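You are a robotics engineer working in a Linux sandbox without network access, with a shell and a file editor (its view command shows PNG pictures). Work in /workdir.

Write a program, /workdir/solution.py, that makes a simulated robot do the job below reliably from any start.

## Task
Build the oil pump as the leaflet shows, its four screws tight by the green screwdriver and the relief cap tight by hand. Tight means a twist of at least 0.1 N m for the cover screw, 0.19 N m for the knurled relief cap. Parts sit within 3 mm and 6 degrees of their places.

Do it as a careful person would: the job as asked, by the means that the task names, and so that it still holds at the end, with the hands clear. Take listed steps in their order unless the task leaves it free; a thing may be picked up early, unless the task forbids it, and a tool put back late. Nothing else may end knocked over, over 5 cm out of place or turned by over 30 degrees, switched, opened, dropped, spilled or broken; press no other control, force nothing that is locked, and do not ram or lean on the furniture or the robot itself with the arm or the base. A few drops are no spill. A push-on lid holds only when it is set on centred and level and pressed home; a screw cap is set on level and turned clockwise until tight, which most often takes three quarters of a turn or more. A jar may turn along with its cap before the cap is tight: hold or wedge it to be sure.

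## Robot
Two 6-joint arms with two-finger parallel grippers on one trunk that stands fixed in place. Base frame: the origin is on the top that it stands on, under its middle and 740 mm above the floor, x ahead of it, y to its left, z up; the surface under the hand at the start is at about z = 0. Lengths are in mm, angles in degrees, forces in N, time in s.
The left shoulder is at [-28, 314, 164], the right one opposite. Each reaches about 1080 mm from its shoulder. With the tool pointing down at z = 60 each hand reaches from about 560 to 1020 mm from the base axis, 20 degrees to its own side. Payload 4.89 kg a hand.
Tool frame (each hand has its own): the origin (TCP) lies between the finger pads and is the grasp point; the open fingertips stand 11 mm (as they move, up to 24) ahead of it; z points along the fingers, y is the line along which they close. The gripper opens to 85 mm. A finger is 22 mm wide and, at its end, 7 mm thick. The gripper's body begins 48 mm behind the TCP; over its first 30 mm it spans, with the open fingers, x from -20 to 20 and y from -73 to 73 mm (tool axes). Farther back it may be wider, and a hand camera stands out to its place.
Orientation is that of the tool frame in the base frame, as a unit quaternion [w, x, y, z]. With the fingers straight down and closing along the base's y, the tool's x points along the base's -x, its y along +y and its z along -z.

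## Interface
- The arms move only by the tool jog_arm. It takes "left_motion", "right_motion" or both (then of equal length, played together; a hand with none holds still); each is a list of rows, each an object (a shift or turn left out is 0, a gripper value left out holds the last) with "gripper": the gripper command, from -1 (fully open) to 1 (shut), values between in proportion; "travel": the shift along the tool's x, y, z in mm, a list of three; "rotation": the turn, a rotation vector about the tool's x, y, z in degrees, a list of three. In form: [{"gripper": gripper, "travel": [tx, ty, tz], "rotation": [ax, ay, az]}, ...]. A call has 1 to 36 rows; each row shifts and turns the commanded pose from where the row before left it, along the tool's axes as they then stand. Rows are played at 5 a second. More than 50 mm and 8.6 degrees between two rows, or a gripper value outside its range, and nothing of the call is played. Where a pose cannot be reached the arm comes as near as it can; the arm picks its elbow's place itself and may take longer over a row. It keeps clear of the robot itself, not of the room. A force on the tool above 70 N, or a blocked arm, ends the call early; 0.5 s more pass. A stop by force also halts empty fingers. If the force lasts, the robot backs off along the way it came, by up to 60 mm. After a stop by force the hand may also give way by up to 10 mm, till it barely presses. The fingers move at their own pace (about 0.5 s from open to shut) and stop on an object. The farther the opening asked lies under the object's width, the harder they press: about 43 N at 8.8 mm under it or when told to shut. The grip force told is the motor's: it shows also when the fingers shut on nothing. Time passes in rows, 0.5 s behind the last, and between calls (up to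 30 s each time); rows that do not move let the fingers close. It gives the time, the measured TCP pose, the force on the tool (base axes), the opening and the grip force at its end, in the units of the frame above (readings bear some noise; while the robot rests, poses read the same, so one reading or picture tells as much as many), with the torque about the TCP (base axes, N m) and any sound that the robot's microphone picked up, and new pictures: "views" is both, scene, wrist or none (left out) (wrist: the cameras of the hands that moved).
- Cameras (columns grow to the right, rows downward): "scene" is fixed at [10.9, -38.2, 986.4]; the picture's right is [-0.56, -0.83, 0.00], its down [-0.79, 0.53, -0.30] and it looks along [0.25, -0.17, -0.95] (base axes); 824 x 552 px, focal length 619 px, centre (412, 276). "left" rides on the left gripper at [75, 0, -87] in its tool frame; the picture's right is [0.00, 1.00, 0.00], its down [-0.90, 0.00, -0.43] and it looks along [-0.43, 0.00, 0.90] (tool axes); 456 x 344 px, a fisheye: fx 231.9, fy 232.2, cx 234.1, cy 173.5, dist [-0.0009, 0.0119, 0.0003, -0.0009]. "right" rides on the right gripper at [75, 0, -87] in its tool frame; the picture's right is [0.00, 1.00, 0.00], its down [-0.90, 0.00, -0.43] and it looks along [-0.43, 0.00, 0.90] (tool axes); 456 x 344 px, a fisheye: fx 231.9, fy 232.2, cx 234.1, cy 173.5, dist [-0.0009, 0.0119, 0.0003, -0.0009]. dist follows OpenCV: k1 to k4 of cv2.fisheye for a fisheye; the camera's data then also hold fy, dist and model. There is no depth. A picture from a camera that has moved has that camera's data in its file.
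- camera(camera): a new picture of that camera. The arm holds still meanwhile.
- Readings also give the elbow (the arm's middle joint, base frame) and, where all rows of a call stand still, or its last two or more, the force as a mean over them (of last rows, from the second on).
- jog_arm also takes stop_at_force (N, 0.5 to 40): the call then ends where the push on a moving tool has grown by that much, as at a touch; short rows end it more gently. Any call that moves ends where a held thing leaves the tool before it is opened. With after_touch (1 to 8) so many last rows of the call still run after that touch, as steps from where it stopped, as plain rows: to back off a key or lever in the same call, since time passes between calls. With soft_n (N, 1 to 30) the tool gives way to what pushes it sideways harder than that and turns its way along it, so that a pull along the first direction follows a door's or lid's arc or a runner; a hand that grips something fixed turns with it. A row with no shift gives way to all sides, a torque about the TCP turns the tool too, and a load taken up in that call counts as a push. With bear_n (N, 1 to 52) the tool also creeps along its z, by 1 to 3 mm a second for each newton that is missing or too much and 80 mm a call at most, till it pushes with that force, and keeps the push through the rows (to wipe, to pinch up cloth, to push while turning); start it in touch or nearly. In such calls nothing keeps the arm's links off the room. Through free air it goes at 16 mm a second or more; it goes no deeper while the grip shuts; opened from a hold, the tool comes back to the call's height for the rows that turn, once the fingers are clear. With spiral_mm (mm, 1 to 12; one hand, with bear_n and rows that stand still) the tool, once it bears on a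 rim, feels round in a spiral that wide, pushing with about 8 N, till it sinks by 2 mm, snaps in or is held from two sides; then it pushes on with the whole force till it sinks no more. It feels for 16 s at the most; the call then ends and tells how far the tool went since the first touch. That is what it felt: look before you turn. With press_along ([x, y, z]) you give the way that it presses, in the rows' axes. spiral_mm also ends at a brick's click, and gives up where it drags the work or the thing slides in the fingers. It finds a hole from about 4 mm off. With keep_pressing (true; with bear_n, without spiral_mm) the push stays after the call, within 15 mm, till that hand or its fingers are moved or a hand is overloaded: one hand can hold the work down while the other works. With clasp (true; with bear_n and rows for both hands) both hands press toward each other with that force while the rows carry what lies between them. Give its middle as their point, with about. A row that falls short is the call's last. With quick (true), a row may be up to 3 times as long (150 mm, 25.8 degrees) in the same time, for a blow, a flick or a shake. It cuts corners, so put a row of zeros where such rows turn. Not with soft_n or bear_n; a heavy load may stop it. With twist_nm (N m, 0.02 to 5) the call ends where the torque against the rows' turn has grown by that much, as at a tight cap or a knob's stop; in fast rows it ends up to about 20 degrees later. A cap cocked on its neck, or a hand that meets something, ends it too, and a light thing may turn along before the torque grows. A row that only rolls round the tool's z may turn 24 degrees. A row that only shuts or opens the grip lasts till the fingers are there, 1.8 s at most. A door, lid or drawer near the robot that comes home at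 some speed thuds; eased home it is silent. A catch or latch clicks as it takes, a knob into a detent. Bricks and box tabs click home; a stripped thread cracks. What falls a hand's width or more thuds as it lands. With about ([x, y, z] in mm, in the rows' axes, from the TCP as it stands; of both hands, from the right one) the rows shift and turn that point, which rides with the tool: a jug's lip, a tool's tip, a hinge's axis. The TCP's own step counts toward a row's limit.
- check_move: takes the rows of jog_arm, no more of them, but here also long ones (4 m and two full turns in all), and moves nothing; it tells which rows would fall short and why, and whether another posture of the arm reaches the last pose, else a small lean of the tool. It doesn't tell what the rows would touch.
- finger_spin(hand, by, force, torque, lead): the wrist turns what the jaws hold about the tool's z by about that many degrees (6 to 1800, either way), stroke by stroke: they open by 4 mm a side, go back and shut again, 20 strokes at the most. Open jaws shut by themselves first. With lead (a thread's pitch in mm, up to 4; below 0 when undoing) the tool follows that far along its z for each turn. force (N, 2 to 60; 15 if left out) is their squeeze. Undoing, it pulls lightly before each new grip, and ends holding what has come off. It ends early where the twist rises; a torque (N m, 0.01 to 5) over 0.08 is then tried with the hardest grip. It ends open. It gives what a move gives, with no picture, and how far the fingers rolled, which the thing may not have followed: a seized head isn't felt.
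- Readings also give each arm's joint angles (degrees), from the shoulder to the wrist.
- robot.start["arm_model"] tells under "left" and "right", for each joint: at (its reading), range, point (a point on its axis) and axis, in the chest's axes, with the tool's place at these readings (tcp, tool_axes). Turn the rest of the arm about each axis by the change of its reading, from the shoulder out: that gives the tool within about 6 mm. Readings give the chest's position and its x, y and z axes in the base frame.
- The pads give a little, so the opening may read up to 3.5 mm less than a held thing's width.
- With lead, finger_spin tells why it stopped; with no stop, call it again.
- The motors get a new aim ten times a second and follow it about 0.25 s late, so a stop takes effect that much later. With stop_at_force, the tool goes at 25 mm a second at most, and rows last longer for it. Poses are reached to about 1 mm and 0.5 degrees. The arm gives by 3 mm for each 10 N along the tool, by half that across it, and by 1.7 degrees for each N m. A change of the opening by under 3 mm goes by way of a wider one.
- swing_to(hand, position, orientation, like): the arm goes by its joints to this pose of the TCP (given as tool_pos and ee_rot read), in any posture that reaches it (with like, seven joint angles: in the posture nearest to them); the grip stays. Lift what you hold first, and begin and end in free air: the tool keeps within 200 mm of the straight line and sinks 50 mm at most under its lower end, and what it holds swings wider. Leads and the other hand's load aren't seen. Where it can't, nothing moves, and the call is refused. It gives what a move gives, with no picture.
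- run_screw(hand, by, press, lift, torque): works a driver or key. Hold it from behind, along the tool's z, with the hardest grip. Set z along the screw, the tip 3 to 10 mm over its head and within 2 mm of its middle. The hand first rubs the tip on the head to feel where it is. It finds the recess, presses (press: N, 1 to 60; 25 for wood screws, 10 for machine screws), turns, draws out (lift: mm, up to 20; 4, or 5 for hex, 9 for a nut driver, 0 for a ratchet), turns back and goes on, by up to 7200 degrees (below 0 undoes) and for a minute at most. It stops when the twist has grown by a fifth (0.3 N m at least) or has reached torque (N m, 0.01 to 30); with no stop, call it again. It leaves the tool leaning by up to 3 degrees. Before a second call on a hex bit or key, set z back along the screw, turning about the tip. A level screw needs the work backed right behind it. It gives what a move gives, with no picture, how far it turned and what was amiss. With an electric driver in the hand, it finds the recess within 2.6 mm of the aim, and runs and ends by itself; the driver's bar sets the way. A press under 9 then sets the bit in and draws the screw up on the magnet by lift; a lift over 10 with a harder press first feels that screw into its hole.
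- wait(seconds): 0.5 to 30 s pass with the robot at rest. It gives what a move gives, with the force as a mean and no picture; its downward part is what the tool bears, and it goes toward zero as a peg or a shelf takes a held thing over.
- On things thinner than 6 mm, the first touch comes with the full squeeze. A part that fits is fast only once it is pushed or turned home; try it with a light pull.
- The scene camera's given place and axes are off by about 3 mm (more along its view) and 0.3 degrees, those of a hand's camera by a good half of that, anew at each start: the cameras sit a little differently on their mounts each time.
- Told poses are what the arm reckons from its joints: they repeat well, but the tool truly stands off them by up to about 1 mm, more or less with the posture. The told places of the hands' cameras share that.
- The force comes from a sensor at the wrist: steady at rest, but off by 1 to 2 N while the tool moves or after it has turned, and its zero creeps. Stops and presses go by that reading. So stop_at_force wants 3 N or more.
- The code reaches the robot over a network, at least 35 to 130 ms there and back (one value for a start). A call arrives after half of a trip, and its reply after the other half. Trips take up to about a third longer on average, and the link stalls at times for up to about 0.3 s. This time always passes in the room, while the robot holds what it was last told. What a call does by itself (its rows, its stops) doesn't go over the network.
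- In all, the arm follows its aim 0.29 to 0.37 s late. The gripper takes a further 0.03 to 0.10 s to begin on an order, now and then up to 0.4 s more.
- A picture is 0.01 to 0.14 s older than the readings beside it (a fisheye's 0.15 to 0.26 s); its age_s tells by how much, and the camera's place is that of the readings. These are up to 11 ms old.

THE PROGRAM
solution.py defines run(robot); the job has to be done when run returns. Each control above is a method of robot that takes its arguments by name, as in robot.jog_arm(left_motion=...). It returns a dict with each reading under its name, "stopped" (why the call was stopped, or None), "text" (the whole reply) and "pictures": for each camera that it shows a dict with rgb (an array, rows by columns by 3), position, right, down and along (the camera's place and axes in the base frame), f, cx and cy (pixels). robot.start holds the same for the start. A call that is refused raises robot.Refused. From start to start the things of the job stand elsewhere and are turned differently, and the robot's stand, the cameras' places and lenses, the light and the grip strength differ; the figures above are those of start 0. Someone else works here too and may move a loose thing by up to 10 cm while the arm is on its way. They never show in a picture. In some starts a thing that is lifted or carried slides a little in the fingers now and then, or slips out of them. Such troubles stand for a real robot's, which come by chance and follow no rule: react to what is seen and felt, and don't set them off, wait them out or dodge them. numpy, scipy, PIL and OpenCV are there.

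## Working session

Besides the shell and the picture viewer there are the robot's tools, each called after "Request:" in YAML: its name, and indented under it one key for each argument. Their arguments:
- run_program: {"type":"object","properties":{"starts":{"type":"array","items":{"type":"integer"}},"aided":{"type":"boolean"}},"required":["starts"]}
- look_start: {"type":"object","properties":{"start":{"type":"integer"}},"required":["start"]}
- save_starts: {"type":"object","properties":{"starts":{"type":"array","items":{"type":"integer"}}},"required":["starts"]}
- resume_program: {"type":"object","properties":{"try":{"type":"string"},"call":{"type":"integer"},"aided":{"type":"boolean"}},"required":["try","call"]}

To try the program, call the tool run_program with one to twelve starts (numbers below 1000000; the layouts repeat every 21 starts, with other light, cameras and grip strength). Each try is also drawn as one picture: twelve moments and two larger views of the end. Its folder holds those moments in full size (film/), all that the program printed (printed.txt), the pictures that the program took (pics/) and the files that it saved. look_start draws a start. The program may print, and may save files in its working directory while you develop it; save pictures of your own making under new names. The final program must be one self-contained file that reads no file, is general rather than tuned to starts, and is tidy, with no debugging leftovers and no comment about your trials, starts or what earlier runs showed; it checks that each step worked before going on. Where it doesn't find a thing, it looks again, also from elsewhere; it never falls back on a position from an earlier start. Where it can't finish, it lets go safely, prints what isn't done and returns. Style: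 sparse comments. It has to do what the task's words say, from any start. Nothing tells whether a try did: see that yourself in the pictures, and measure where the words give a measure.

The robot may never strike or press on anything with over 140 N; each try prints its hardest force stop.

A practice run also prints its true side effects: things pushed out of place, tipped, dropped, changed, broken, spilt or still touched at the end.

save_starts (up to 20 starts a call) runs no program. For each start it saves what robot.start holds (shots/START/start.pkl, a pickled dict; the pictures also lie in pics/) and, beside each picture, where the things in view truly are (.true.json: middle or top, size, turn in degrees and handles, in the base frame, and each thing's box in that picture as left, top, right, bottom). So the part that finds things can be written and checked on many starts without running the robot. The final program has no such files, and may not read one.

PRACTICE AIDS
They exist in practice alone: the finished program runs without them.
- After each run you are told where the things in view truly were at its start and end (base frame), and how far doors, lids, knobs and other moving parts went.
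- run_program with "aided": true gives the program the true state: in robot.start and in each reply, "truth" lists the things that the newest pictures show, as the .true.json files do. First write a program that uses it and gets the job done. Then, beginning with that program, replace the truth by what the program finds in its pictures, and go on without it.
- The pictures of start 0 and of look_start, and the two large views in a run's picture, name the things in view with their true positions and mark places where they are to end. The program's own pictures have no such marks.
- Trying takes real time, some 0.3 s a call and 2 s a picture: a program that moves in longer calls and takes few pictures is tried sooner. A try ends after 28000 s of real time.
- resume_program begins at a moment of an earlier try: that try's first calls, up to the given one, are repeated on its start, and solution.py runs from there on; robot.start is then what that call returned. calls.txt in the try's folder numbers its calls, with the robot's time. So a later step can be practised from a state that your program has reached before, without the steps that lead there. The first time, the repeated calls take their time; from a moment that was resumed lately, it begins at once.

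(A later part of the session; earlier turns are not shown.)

View /workdir/v/a.png

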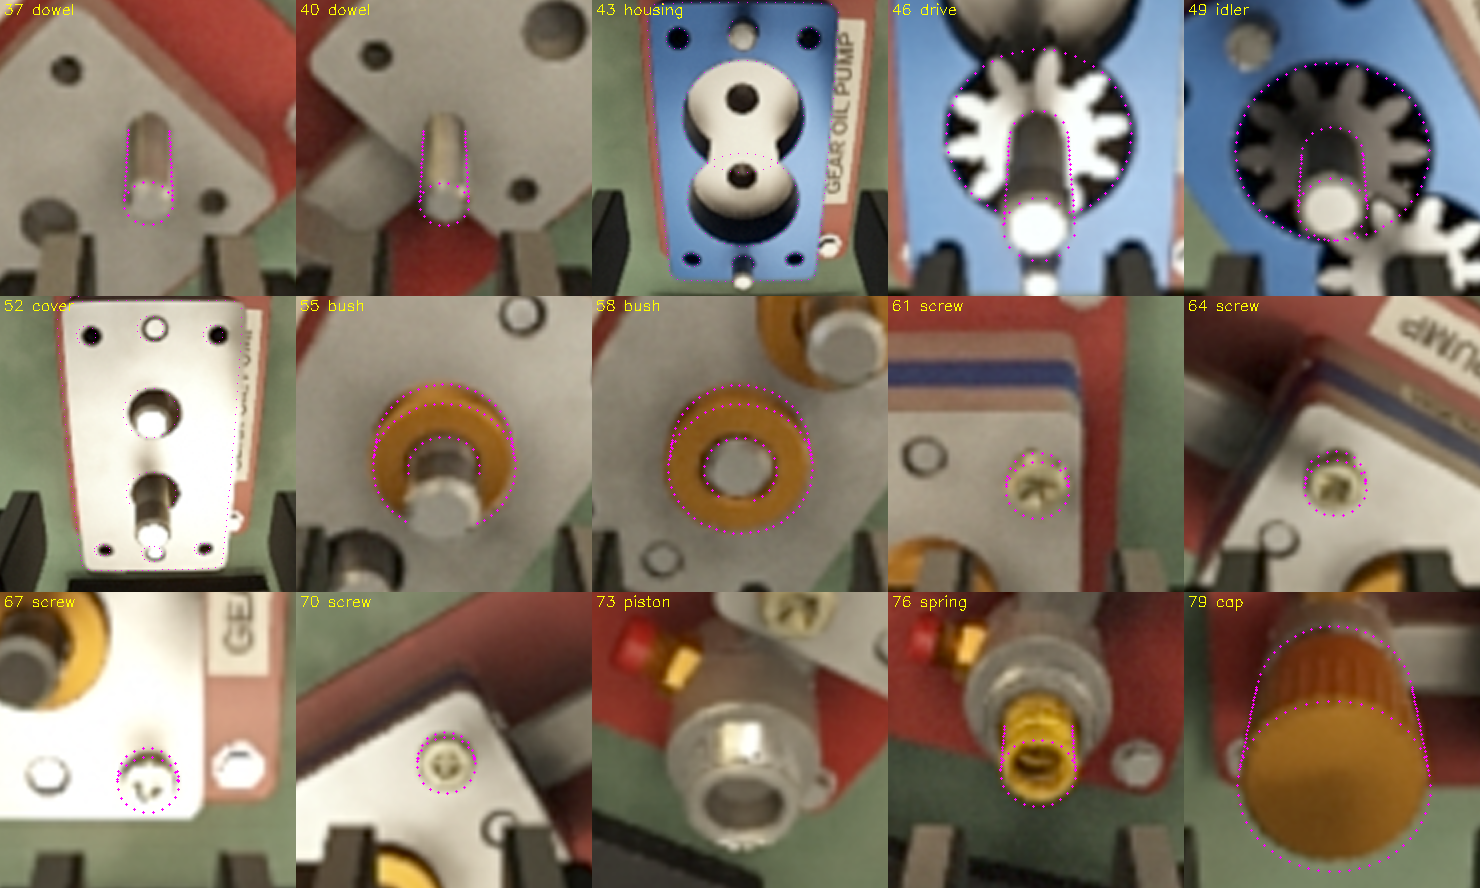

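```bash
cd /workdir && ls && wc -l src/*.py dev/*.py && cat mk.sh && cat src/10_geom.py src/20_shapes.py
```

```text
dev
exps
last.sh
mk.sh
pics
runs
shots
solution.py
src
start0
v
    84 src/10_geom.py
   114 src/20_shapes.py
   101 src/30_arm.py
   263 src/40_robot.py
   116 src/45_grasp.py
   119 src/50_view.py
    99 src/52_edges.py
   296 src/53_find.py
    80 src/55_look.py
   193 src/60_handle.py
   110 src/65_fit.py
    26 dev/data.py
    30 dev/exp.py
    36 dev/fitself.py
    32 dev/k0.py
    21 dev/lg.py
    38 dev/lib0.py
    57 dev/log.py
    15 dev/off.py
    13 dev/sheet.py
    12 dev/t_cal.py
    56 dev/t_col.py
    31 dev/t_dims.py
     7 dev/t_find.py
    21 dev/t_near.py
    19 dev/t_ortho.py
    24 dev/t_plan.py
    41 dev/vis0.py
    31 dev/vt.py
  2085 total
#!/bin/bash
# experiment build: library + dev logging + given body
cd /workdir; cat src/[1-7]*.py dev/log.py $1 > solution.py; python3 -c "import ast;ast.parse(open('solution.py').read())"
"""Builds the gear oil pump of the leaflet with two arms, guided by the hand cameras and by touch."""
import collections
import copy
import functools
import itertools

import cv2
import numpy as np
from scipy import ndimage
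from scipy.spatial.distance import cdist
from scipy.spatial.transform import Rotation

X, Y, Z = np.eye(3)
HANDS = ("right", "left")
OTHER = {"right": "left", "left": "right"}


class Setback(Exception):
    """A step did not work out; it may be tried again."""


# ---------------------------------------------------------------- poses

def pose(p=(0, 0, 0), R=np.eye(3)):
    T = np.eye(4)
    T[:3, :3], T[:3, 3] = R, p
    return T


def shift(x=0.0, y=0.0, z=0.0):
    return pose((x, y, z))


def turn(axis, degrees=1.0):
    return pose(R=Rotation.from_rotvec(np.asarray(axis, float) * degrees, degrees=True).as_matrix())


def inv(T):
    return np.linalg.inv(T)


def carry(T, points):
    return np.asarray(points, float) @ T[:3, :3].T + T[:3, 3]


def rotvec(R):
    return Rotation.from_matrix(R[:3, :3]).as_rotvec(degrees=True)


def norm(v):
    return np.linalg.norm(v, axis=-1)


def unit(v):
    return v / np.maximum(norm(v), 1e-9)[..., None]


def dot(a, b):
    return (a * b).sum(-1)


def angle(a, b):
    return np.degrees(np.arccos(np.clip(dot(unit(a), unit(b)), -1, 1)))


def heading(v):
    return np.degrees(np.arctan2(v[1], v[0]))


def wrap(degrees, period=360.0):
    return (degrees + period / 2) % period - period / 2


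def between(A, B, t):
    return pose(A[:3, 3] + t * (B[:3, 3] - A[:3, 3]), (A @ turn(rotvec(inv(A) @ B), t))[:3, :3])


def aligned(axis, p=(0, 0, 0)):
    """The pose at p whose z lies along axis, by the least turn."""
    about = np.cross(Z, axis)
    return pose(p) @ turn(unit(about) if norm(about) > 1e-6 else X, angle(Z, axis))


DOWN = turn(Y, 180)


# ---------------------------------------------------------------- shapes

def rod(radius, z0, z1, x=0.0, y=0.0):
    return [x, y, (z0 + z1) / 2, radius, radius, (z1 - z0) / 2, radius]


def slab(half_x, half_y, z0, z1, x=0.0, y=0.0, corner=4.0):
    return [x, y, (z0 + z1) / 2, half_x, half_y, (z1 - z0) / 2, corner]


# Each part stands on its origin, the way up that it is built in.
SHAPES = {
    "dowel": [rod(4, 0, 41)],
    "housing": [slab(29, 54, 0, 18)],
    "drive": [rod(6, 0, 11), rod(19, 11, 28), rod(6, 28, 67)],
    "idler": [rod(6, 0, 11), rod(19, 11, 28), rod(6, 28, 51)],
    "cover": [slab(29, 54, 0, 12)],
    "bush": [rod(9, 0, 11), rod(12.7, 11, 20)],
    "screw": [rod(3, 0, 36), rod(5.5, 36, 40)],
    "piston": [rod(7, 0, 22)],
    "spring": [rod(6.5, 0, 26)],
    "cap": [rod(16, 0, 38)],
    "driver": [rod(3, 0, 102), rod(12.5, 102, 127), rod(16, 127, 186), rod(14, 186, 204)],
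    "base": [slab(29, 54, 7, 28), slab(45.5, 99, 0, 7, -6, -23), slab(7.7, 14, 7, 20, y=-66, corner=0),
             rod(15, 7, 39, y=-92), rod(11, 39, 52, y=-92), slab(7.5, 5, 14, 25, -22, -92, 0)]
            + [rod(6, 7, 10, x, y) for x in (-42, 30.5) for y in (-112.7, 66.3)],
    "gear rack": [slab(60, 66, 0, 16, -10, 180)],
    "pin rack": [slab(55, 75, 0, 12, -10, -230)] + [rod(6.5, 12, 22, 20, -173 - 38 * i) for i in range(4)],
    "neighbour": [slab(62, 32, 0, 16, 0, 390), rod(28, 16, 80, 37, 390), rod(14, 16, 55, -35, 390),
                  slab(70, 62, 0, 40, 5, 525), rod(40, 40, 132, 15, 525), slab(130, 300, 0, 90, 20, 900)],
    "leaflet": [slab(80, 211, 0, 298, 79, corner=0)],
    "trunk": [rod(52, 0, 90), slab(80, 28, 85, 112, -8)],
    "pole": [rod(17, 0, 850)],
}

SCREW_SEATS = [(20, 43), (-20, -43), (-20, 43), (20, -43)]


def bores(z, gear, dowel, screw):
    return ([rod(gear, z, z, y=y) for y in (-16, 16)] + [rod(dowel, z, z, y=y) for y in (-45, 45)]
            + [rod(screw, z, z, x, y) for x, y in SCREW_SEATS])


HOLES = {
    "base": bores(28, 6, 3.9, 2.8) + [rod(7.6, 52, 52, y=-92)],
    "housing": bores(18, 19.8, 4.3, 3.4), "cover": bores(12, 9.1, 4.1, 3.1), "bush": [rod(6.4, 20, 20)],
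    "gear rack": [rod(r, 16, 16, x, y) for r, x in ((9.8, -42), (6.8, 22)) for y in (144, 216)],
    "pin rack": [rod(r, 12, 12, -40, -173 - 38 * i) for i, r in enumerate((4.7, 4.7, 7.7, 7.2))],
}


class Thing:
    def __init__(self, kind, T, solids=None):
        self.kind, self.T = kind, T
        self.solids = np.array(solids or SHAPES[kind], float)
        self.low = (self.solids[:, :3] - self.solids[:, 3:6]).min(0)
        self.high = (self.solids[:, :3] + self.solids[:, 3:6]).max(0)
        self.length = self.high[2]
        self.radius = norm(self.high - self.low) / 2
        self.volume = 7 * self.solids[:, 3:6].prod(1).sum()
        self.built = False

    @property
    def middle(self):
        return carry(self.T, (self.low + self.high) / 2)

    @property
    def axis(self):
        return self.T[:3, 2]

    def distance(self, points):
        """Signed distance of points from the surface."""
        local = (points - self.T[:3, 3]) @ self.T[:3, :3]
        s = self.solids
        d = np.abs(local[..., None, :] - s[:, :3]) - s[:, 3:6]
        dx, dy = d[..., 0] + s[:, 6], d[..., 1] + s[:, 6]
        flat = np.hypot(np.maximum(dx, 0), np.maximum(dy, 0)) + np.minimum(np.maximum(dx, dy), 0) - s[:, 6]
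        up = d[..., 2]
        return (np.hypot(np.maximum(flat, 0), np.maximum(up, 0)) + np.minimum(np.maximum(flat, up), 0)).min(-1)

    def skin(self, step=8.0):
        """Points on the side walls, in the thing's own frame."""
        rings = []
        for s in self.solids:
            outline = rim(s, step)[0]
            for z in np.linspace(-s[5], s[5], int(2 * s[5] / step) + 2):
                rings.append(outline + (s[2] + z) * Z)
        return np.vstack(rings)


def rim(solid, step):
    """Points and outward normals round a solid's cross-section, at height 0."""
    x, y, _, hx, hy, _, r = solid
    points, normals = [], []
    corners = np.array([[1, 1, 0], [-1, 1, 0], [-1, -1, 0], [1, -1, 0]]) * [hx - r, hy - r, 0]
    for i in range(4):
        n = max(int(r * np.pi / 2 / step + 0.5), 1 if hx > r else 3)
        for a in (i + (np.arange(n) + 0.5) / n) * np.pi / 2:
            normals.append([np.cos(a), np.sin(a), 0])
            points.append(corners[i] + r * np.array(normals[-1]))
        side = corners[(i + 1) % 4] - corners[i]
        n = int(norm(side) / step + 0.5)
        for t in (np.arange(n) + 0.5) / max(n, 1):
            normals.append(np.cross(unit(side), Z))
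            points.append(corners[i] + t * side + r * normals[-1])
    return np.array(points) + [x, y, 0], np.array(normals)


def ends(solid, step=4.0, grow=0.0):
    """The lower and the upper rim of a solid."""
    solid = np.add(solid, [0, 0, 0, grow, grow, 0, max(grow, -solid[6])])
    return np.array([rim(solid, step)[0] + (solid[2] + side * solid[5]) * Z for side in (-1, 1)])
```

```bash
cd /workdir && cat src/30_arm.py src/40_robot.py
```

```text
# ---------------------------------------------------------------- arms

MIRROR = {"right": np.array([1.0, 1, 1]), "left": np.array([1.0, -1, 1])}
SHOULDER = np.array([60.0, -420, 163.9])
UPPER, FORE, SIDE, WRIST, TOOL = 425.0, 392.0, 134.0, 100.0, 242.0
JOINT_LOW = np.array([-165.0, -92, 12, -62, 15, -171])
JOINT_HIGH = np.array([165.0, 108, 155.5, 269, 165, 171])
CAMERA = np.array([75.0, 0, -87])
GAZE = unit(np.array([-0.43, 0, 0.903]))


def links(hand, q):
    """Tool poses, and the links as capsules (start, end, radius), for rows of joint angles."""
    q = np.radians(np.atleast_2d(q))
    ahead = np.stack([np.cos(q[:, 0]), np.sin(q[:, 0]), 0 * q[:, 0]], -1)
    side = np.cross(Z, ahead)
    lift, bend, pitch, swing, roll = (q[:, i, None] for i in range(1, 6))
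    upper = np.sin(lift) * ahead + np.cos(lift) * Z
    fore = np.sin(lift + bend) * ahead + np.cos(lift + bend) * Z
    out = np.cos(lift + bend - pitch) * ahead - np.sin(lift + bend - pitch) * Z
    z = np.sin(swing) * np.cross(side, out) + np.cos(swing) * side
    x = -out * np.cos(roll) - np.cross(z, out) * np.sin(roll)
    S = SHOULDER + 0 * ahead
    E = S + UPPER * upper
    V = E + FORE * fore
    W = V + SIDE * side + WRIST * out
    m = MIRROR[hand]
    capsules = [(S - 164 * Z, S - 100 * Z, 76), (S - 100 * Z, S + 20 * Z, 60),
                (S + 38 * side, S + 158 * side, 60), (S + 138 * side, E + 138 * side, 50),
                (E + 27 * side, E + 147 * side, 58), (E + 7 * side, V + 7 * side, 40),
                (V - 13 * side, V + 127 * side, 41), (W - 110 * out, W + 10 * out, 41),
                (W - 20 * z, W + 90 * z, 40)]
    T = np.tile(np.eye(4), (len(q), 1, 1))
    T[:, :3] = np.stack([x * m, np.cross(z * m, x * m), z * m, (W + TOOL * z) * m], -1)
    return T, [(a * m, b * m, r) for a, b, r in capsules]


def joints(hand, T):
    """Joint angles for tool poses; NaN where out of reach."""
    T = np.reshape(T, (-1, 4, 4))
    x, z, p = (T[:, :3, i] * MIRROR[hand] for i in (0, 2, 3))
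    W = p - TOOL * z - SHOULDER
    radius = np.hypot(W[:, 0], W[:, 1])
    with np.errstate(invalid="ignore"):
        pan = np.arctan2(W[:, 1], W[:, 0]) - np.arcsin(SIDE / np.where(radius > 150, radius, np.nan))
        ahead = np.stack([np.cos(pan), np.sin(pan), 0 * pan], -1)
        side = np.cross(Z, ahead)
        out = unit(np.cross(z, side))
        u, v = dot(W - WRIST * out, ahead), (W - WRIST * out)[:, 2]
        bend = np.arccos((u * u + v * v - UPPER ** 2 - FORE ** 2) / (2 * UPPER * FORE))
        lift = np.arctan2(u, v) - np.arctan2(FORE * np.sin(bend), UPPER + FORE * np.cos(bend))
        pitch = lift + bend - np.arctan2(-out[:, 2], dot(out, ahead))
        roll = np.arctan2(-dot(x, np.cross(z, out)), -dot(x, out))
        q = np.degrees(np.stack([pan, lift, bend, pitch, np.arccos(dot(z, side)), roll], -1))
        middle = (JOINT_LOW + JOINT_HIGH) / 2
        q = wrap(q - middle) + middle
        q[~((q >= JOINT_LOW) & (q <= JOINT_HIGH)).all(1)] = np.nan
    return q


def fingertip(gap):
    """How far the fingertips stand ahead of the TCP."""
    return np.sqrt(57.15 ** 2 - (gap / 2 - 5.4) ** 2) - 32.5


def gripper_balls(gap):
    """The gripper as rows of x, y, z, radius and wanted margin, in the tool frame."""
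    tip, y = fingertip(gap), gap / 2
    finger = [(x, y + 3.7, tip - z, 3.7, 0) for x in (-7.3, 0, 7.3) for z in (3.7, 10, 17.5, 25, 33)]
    finger += [(x, y + t, tip - 0.5, 0.3, 0) for x in (-10.3, 10.3) for t in (0.5, 7)]
    finger += [(x, y + 9.5, tip - z, 4, 0) for x in (-4, 4) for z in (11, 18, 25, 33)]
    knuckle = np.array([58 + gap * 0.1, -66 - gap * 0.27])
    heel, inner = np.array([y + 26, tip - 50]), np.array([y + 8, tip - 45])
    for x in (-9, 9):
        finger += [(x, *p, 8, 1) for p in np.linspace(heel, knuckle, 5)]
        finger += [(x, *(heel + inner) / 2, 8, 1)]
        finger += [(x * 1.3, *p, 8, 1) for p in np.linspace(inner, (13, -81), 5)[:4]]
    body = [(0, s, -68, 21, 2) for s in (-14, 14)] + [(0, s, -86, 22, 2) for s in (-24, 24)]
    body += [(0, 0, z, 40, 3) for z in (-118, -140)]
    body += [(-40, s, z, 16, 3) for s in (-10, 10) for z in (-93, -110, -127)]
    body += [(83, 0, -100, 26, 3), (52, 0, -117, 14, 3)]
    finger = np.array(finger)
    return np.vstack([finger, finger * [1, -1, 1, 1, 1], body])


def link_balls(capsules):
    counts = (0, 0, 3, 9, 3, 11, 4, 4, 4)
    centres = [a + t * (b - a) for (a, b, _), n in zip(capsules, counts) for t in np.linspace(0, 1, n)]
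    radii = [r for (_, _, r), n in zip(capsules, counts) for _ in range(n)]
    return np.stack(centres, 1), np.array(radii, float)


def capsule_distance(points, capsules):
    nearest = np.inf
    for a, b, r in capsules:
        a, ab = a[:, None], (b - a)[:, None]
        t = np.clip(dot(points - a, ab) / dot(ab, ab), 0, 1)
        nearest = np.minimum(nearest, norm(points - a - t[..., None] * ab) - r)
    return nearest


# ---------------------------------------------------------------- moving

STAGE_WALL, STAGE_BACK = -391.0, 450.0
CRUISE = 72.0
POLE = Thing("pole", shift(-5, 8, 110) @ turn(Y, -13.7))
PARKS = {
    "left": [(-10, -15, 105, 90, 90, 0), (-50, -15, 105, 90, 90, 0), (-10, -25, 75, 50, 90, 0)],
    "right": [(pan, lift, bend, lift + bend, 90, 0) for lift, bend in ((-22, 95), (-20, 55), (0, 35))
              for pan in range(-150, 151, 15)],
}


def height(T, balls):
    """How high the lowest of the balls stands, for each tool pose."""
    return (T[..., 2, :3] @ balls[:, :3].T - balls[:, 3]).min(-1) + T[..., 2, 3]


class Rig:
    """The robot in its room: what stands where, and collision-free motion."""

    def __init__(self, robot):
        self.robot = robot
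        self.read(robot.start)
        self.aim = {h: self.tool(h) for h in HANDS}
        self.opening = dict.fromkeys(HANDS, 85.0)
        self.load = dict.fromkeys(HANDS)
        self.things = [Thing("trunk", pose()), POLE]
        self.station = None
        self.last_seen = {}
        self.balked = {h: [] for h in HANDS}
        self.mount = {h: pose() for h in HANDS}
        self.random = np.random.default_rng(0)

    def read(self, reply):
        self.now = reply
        return reply

    def tool(self, hand):
        w, x, y, z = self.now[hand + "_ee_rot"]
        return pose(self.now[hand + "_tool_pos"], Rotation.from_quat([x, y, z, w]).as_matrix())

    def q(self, hand):
        return np.delete(np.array(self.now[hand + "_joint angles"], float), 2)

    def gap(self, hand):
        return self.now[hand + "_finger_gap"]

    def force(self, hand):
        return np.array(self.now[hand + "_wrist_force"], float)

    def torque(self, hand):
        return np.array(self.now[hand + "_ft_torque"], float)

    def hand_balls(self, hand, gap=None, load=True):
        """The gripper and its load; load is a (thing, pose in the tool) pair, or True for the present one."""
        balls = gripper_balls(self.gap(hand) if gap is None else gap)
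        load = self.load[hand] if load is True else load
        if load:
            skin = carry(load[1], load[0].skin(10))
            balls = np.vstack([balls, np.c_[skin, np.zeros((len(skin), 2))]])
        return balls

    def room_distance(self, points, skip=(), reach=110.0):
        p = carry(inv(self.station), points)
        d = np.minimum(p[..., 2], np.minimum(p[..., 1] - STAGE_WALL, STAGE_BACK - p[..., 0]))
        held = [load[0] for load in self.load.values() if load]
        for thing in self.things:
            if thing not in skip and thing not in held:
                local = carry(inv(thing.T), points)
                near = ((local > thing.low - reach) & (local < thing.high + reach)).all(-1)
                d[near] = np.minimum(d[near], thing.distance(points[near]))
        return d

    def clearance(self, hand, q, balls, skip=(), other="now"):
        """Spare room (mm) per posture. other: the other arm's joints, "now", or None for its foot alone."""
        q = np.atleast_2d(q)
        spare = np.full(len(q), -99.0)
        valid = np.flatnonzero(np.isfinite(q).all(1))
        for part in np.array_split(valid, len(valid) // 300 + 1) if len(valid) else ():
            T, capsules = links(hand, q[part])
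            grip = balls[:, :3] @ T[:, :3, :3].transpose(0, 2, 1) + T[:, None, :3, 3]
            arm, radii = link_balls(capsules)
            worst = [(self.room_distance(grip, skip, 65) - balls[:, 3] - balls[:, 4]).min(1),
                     (self.room_distance(arm, skip, 90) - radii - 4).min(1),
                     (capsule_distance(grip, capsules[:4] + capsules[5:6]) - balls[:, 3] - 9 - 6.5 * balls[:, 4]).min(1),
                     (capsule_distance(arm[:, -12:], capsules[:4]) - radii[-12:] - 9).min(1),
                     POLE.distance(capsules[5][0]) - 100]
            points = np.concatenate([grip, arm], 1)
            sizes = np.r_[balls[:, 3], radii]
            mate = OTHER[hand]
            mate_T, mate_links = links(mate, self.q(mate) if other is None or isinstance(other, str) else other)
            if other is None:
                mate_links = mate_links[:2]
            else:
                held = self.hand_balls(mate)
                spots = carry(mate_T[0], held[:, :3])
                for row, index in [np.nonzero(norm(points - mate_T[0, :3, 3]) < 280)]:
                    if len(row):
                        d = np.full(points.shape[:2], 99.0)
                        d[row, index] = (cdist(points[row, index], spots) - held[:, 3]).min(1) - sizes[index]
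                        worst.append(d.min(1) - 30)
            worst.append((capsule_distance(points, mate_links) - sizes - (10 if other is None else 20)).min(1))
            worst += [(norm(q[part] - bad) - 7) * 3 for bad in self.balked[hand]]
            spare[part] = np.min(worst, 0)
        return spare

    def route(self, hand, goal, margin=14.0, tries=400):
        """Joint-space waypoints to goal, or None."""
        start, balls = self.q(hand), self.hand_balls(hand)
        ends = links(hand, [start, goal])[0]
        ends_spare, ends_height = self.clearance(hand, [start, goal], balls), height(ends, balls)

        def free(a, b):
            q = np.linspace(a, b, int(np.abs((b - a) * [1, 1, 1, 0.6, 0.6, 0.4]).max() / 1.2) + 2)
            T = links(hand, q)[0]
            away = norm(T[:, None, :3, 3] - ends[:, :3, 3])
            if (height(T, balls) < np.minimum(CRUISE, (ends_height - 3 + 0.2 * away).min(1))).any():
                return False
            need = np.minimum(margin, (np.minimum(ends_spare, margin) - 1.5 + 0.06 * away).min(1))
            return all((self.clearance(hand, q[k], balls) >= need[k]).all()
                       for k in (slice(None, None, 7), slice(None)))

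        if free(start, goal):
            return [start, goal]
        trees = [[(start, None)], [(goal, None)]]
        for attempt in range(tries):
            side = attempt % 2
            spread = min(0.25 + attempt / 60, 2.0)
            mix = self.random.random()
            q = start + mix * (goal - start) + spread * self.random.normal(0, [25, 14, 18, 22, 14, 40])
            if attempt < 12:
                base = links(hand, (start, goal)[side])[0][0]
                q = joints(hand, shift(z=45 * (attempt // 2 + 1)) @ base)[0]
            q = np.clip(q, JOINT_LOW, JOINT_HIGH)
            if self.clearance(hand, q, balls)[0] < min(margin, ends_spare.min() + 3):
                continue
            joined = []
            for tree in trees:
                near = sorted(tree, key=lambda node: norm((node[0] - q) * [1, 1, 1, 0.5, 0.5, 0.3]))[:2]
                parent = next((node for node in near if free(node[0], q)), None)
                if parent:
                    tree.append((q, parent))
                    joined.append(tree[-1])
            if len(joined) == 2:
                halves = []
                for node in joined:
                    halves.append([])
                    while node:
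                        halves[-1].append(node[0])
                        node = node[1]
                path = halves[0][::-1] + halves[1][1:]
                short = [path[0]]
                while len(path) > 1:
                    k = next(k for k in range(len(path) - 1, 0, -1) if k == 1 or free(path[0], path[k]))
                    path = path[k:]
                    short.append(path[0])
                return short
        return None

    def play(self, hand, poses, opening=None, **options):
        """Runs through tool poses, a row each."""
        if opening is not None:
            self.opening[hand] = float(np.clip(opening, 0, 85))
        rows, at = [], self.aim[hand]
        for T in poses:
            start, whole = at, inv(at) @ T
            n = int(max(norm(whole[:3, 3]) / 48, norm(rotvec(whole)) / 8.3)) + 1
            for to in (between(start, T, (i + 1) / n) for i in range(n)):
                step, at = inv(at) @ to, to
                rows.append({"gripper": 1 - self.opening[hand] / 42.5,
                             "travel": step[:3, 3].tolist(), "rotation": rotvec(step).tolist()})
        for i in range(0, len(rows), 36):
            reply = self.read(self.robot.jog_arm(**{hand + "_motion": rows[i:i + 36]}, **options))
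            if reply["stopped"]:
                break
        now = self.tool(hand)
        if reply["stopped"]:
            at = now
        elif "bear_n" in options:
            at = now @ pose(np.array(options.get("press_along", Z)) * 0.3 * options["bear_n"])
        else:
            miss = inv(at) @ now
            at = between(at, now, 1.0 if norm(miss[:3, 3]) > 3 or norm(rotvec(miss)) > 2 else 0.25)
        self.aim[hand] = at
        return reply

    def line(self, hand, T, step=40.0, **options):
        A = self.aim[hand]
        n = int(max(norm(T[:3, 3] - A[:3, 3]) / step, norm(rotvec(inv(A) @ T)) / 7)) + 1
        return self.play(hand, [between(A, T, (i + 1) / n) for i in range(n)], **options)

    def run_to(self, hand, poses, **options):
        reply = self.play(hand, poses, **options)
        if reply["stopped"]:
            raise Setback("stopped on the way: " + reply["stopped"])

    def glide(self, hand, T, step=20.0, **options):
        """A straight move that has to arrive."""
        reply = self.line(hand, T, step, **options)
        if reply["stopped"] or not self.reached(hand, T, 4):
            raise Setback("a straight move ended early: " + (reply["stopped"] or "out of reach"))

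    def reached(self, hand, T, slack):
        miss = inv(self.tool(hand)) @ T
        return norm(miss[:3, 3]) < slack and norm(rotvec(miss)) < slack / 2

    def set_opening(self, hand, opening):
        return self.play(hand, [self.aim[hand]] * 2, opening)

    def follow(self, hand, path):
        for a, b in zip(path, path[1:]):
            T = links(hand, np.linspace(a, b, 101))[0]
            turns = Rotation.from_matrix(T[:-1, :3, :3].transpose(0, 2, 1) @ T[1:, :3, :3]).magnitude()
            effort = np.maximum(norm(np.diff(T[:, :3, 3], axis=0)) / 36, np.degrees(turns) / 7.2)
            total = np.r_[0, np.cumsum(effort)]
            marks = np.interp(np.linspace(0, total[-1], int(total[-1]) + 2)[1:], total, np.linspace(0, 1, 101))
            self.run_to(hand, links(hand, a + marks[:, None] * (b - a))[0])
            if not self.reached(hand, T[-1], 8):
                left = b - self.q(hand)
                self.balked[hand].append(self.q(hand) + 9 * unit(left) if norm(left) > 9 else b + 3 * unit(left))
                return False
        return True

    def park_for(self, hand, postures, balls, skip=()):
        """Postures of the other arm that leave room for these postures of hand, the nearest first."""
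        mate = OTHER[hand]
        parks = np.array(PARKS[mate], float)
        parks = parks[self.clearance(mate, parks, self.hand_balls(mate), other=None) > 15]
        alone = np.minimum(self.clearance(hand, postures, balls, skip, None), 25) - 0.5
        for park in [self.q(mate)] + sorted(parks, key=lambda q: norm((q - self.q(mate))[:3])):
            if (self.clearance(hand, postures, balls, skip, park) >= alone).all():
                yield park

    def travel(self, hand, goal, tries):
        for _ in range(4):
            path = self.route(hand, goal, tries=tries) if self.clearance(hand, goal, self.hand_balls(hand))[0] > -6 else None
            if path is None:
                break
            if self.follow(hand, path):
                return True
        return False

    def go(self, hand, T, then=(), skip=()):
        """Moves through free air to T; the other arm makes way for it and for the poses that follow."""
        postures = joints(hand, np.array([T, *then]))
        if not np.isfinite(postures).all():
            raise Setback("out of reach")
        mate = OTHER[hand]
        for park in itertools.islice(self.park_for(hand, postures, self.hand_balls(hand), skip), 5):
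            if norm(park - self.q(mate)) > 1 and not self.travel(mate, park, 120):
                self.park(hand)
                if not self.travel(mate, park, 300):
                    continue
            if self.travel(hand, postures[0], 250):
                return
        raise Setback("no free way")

    def park(self, hand):
        parks = np.array(PARKS[hand], float)
        parks = parks[self.clearance(hand, parks, self.hand_balls(hand)) > 15]
        return any(self.travel(hand, q, 150) for q in sorted(parks, key=lambda q: norm((q - self.q(hand))[:3]))[:3])
```

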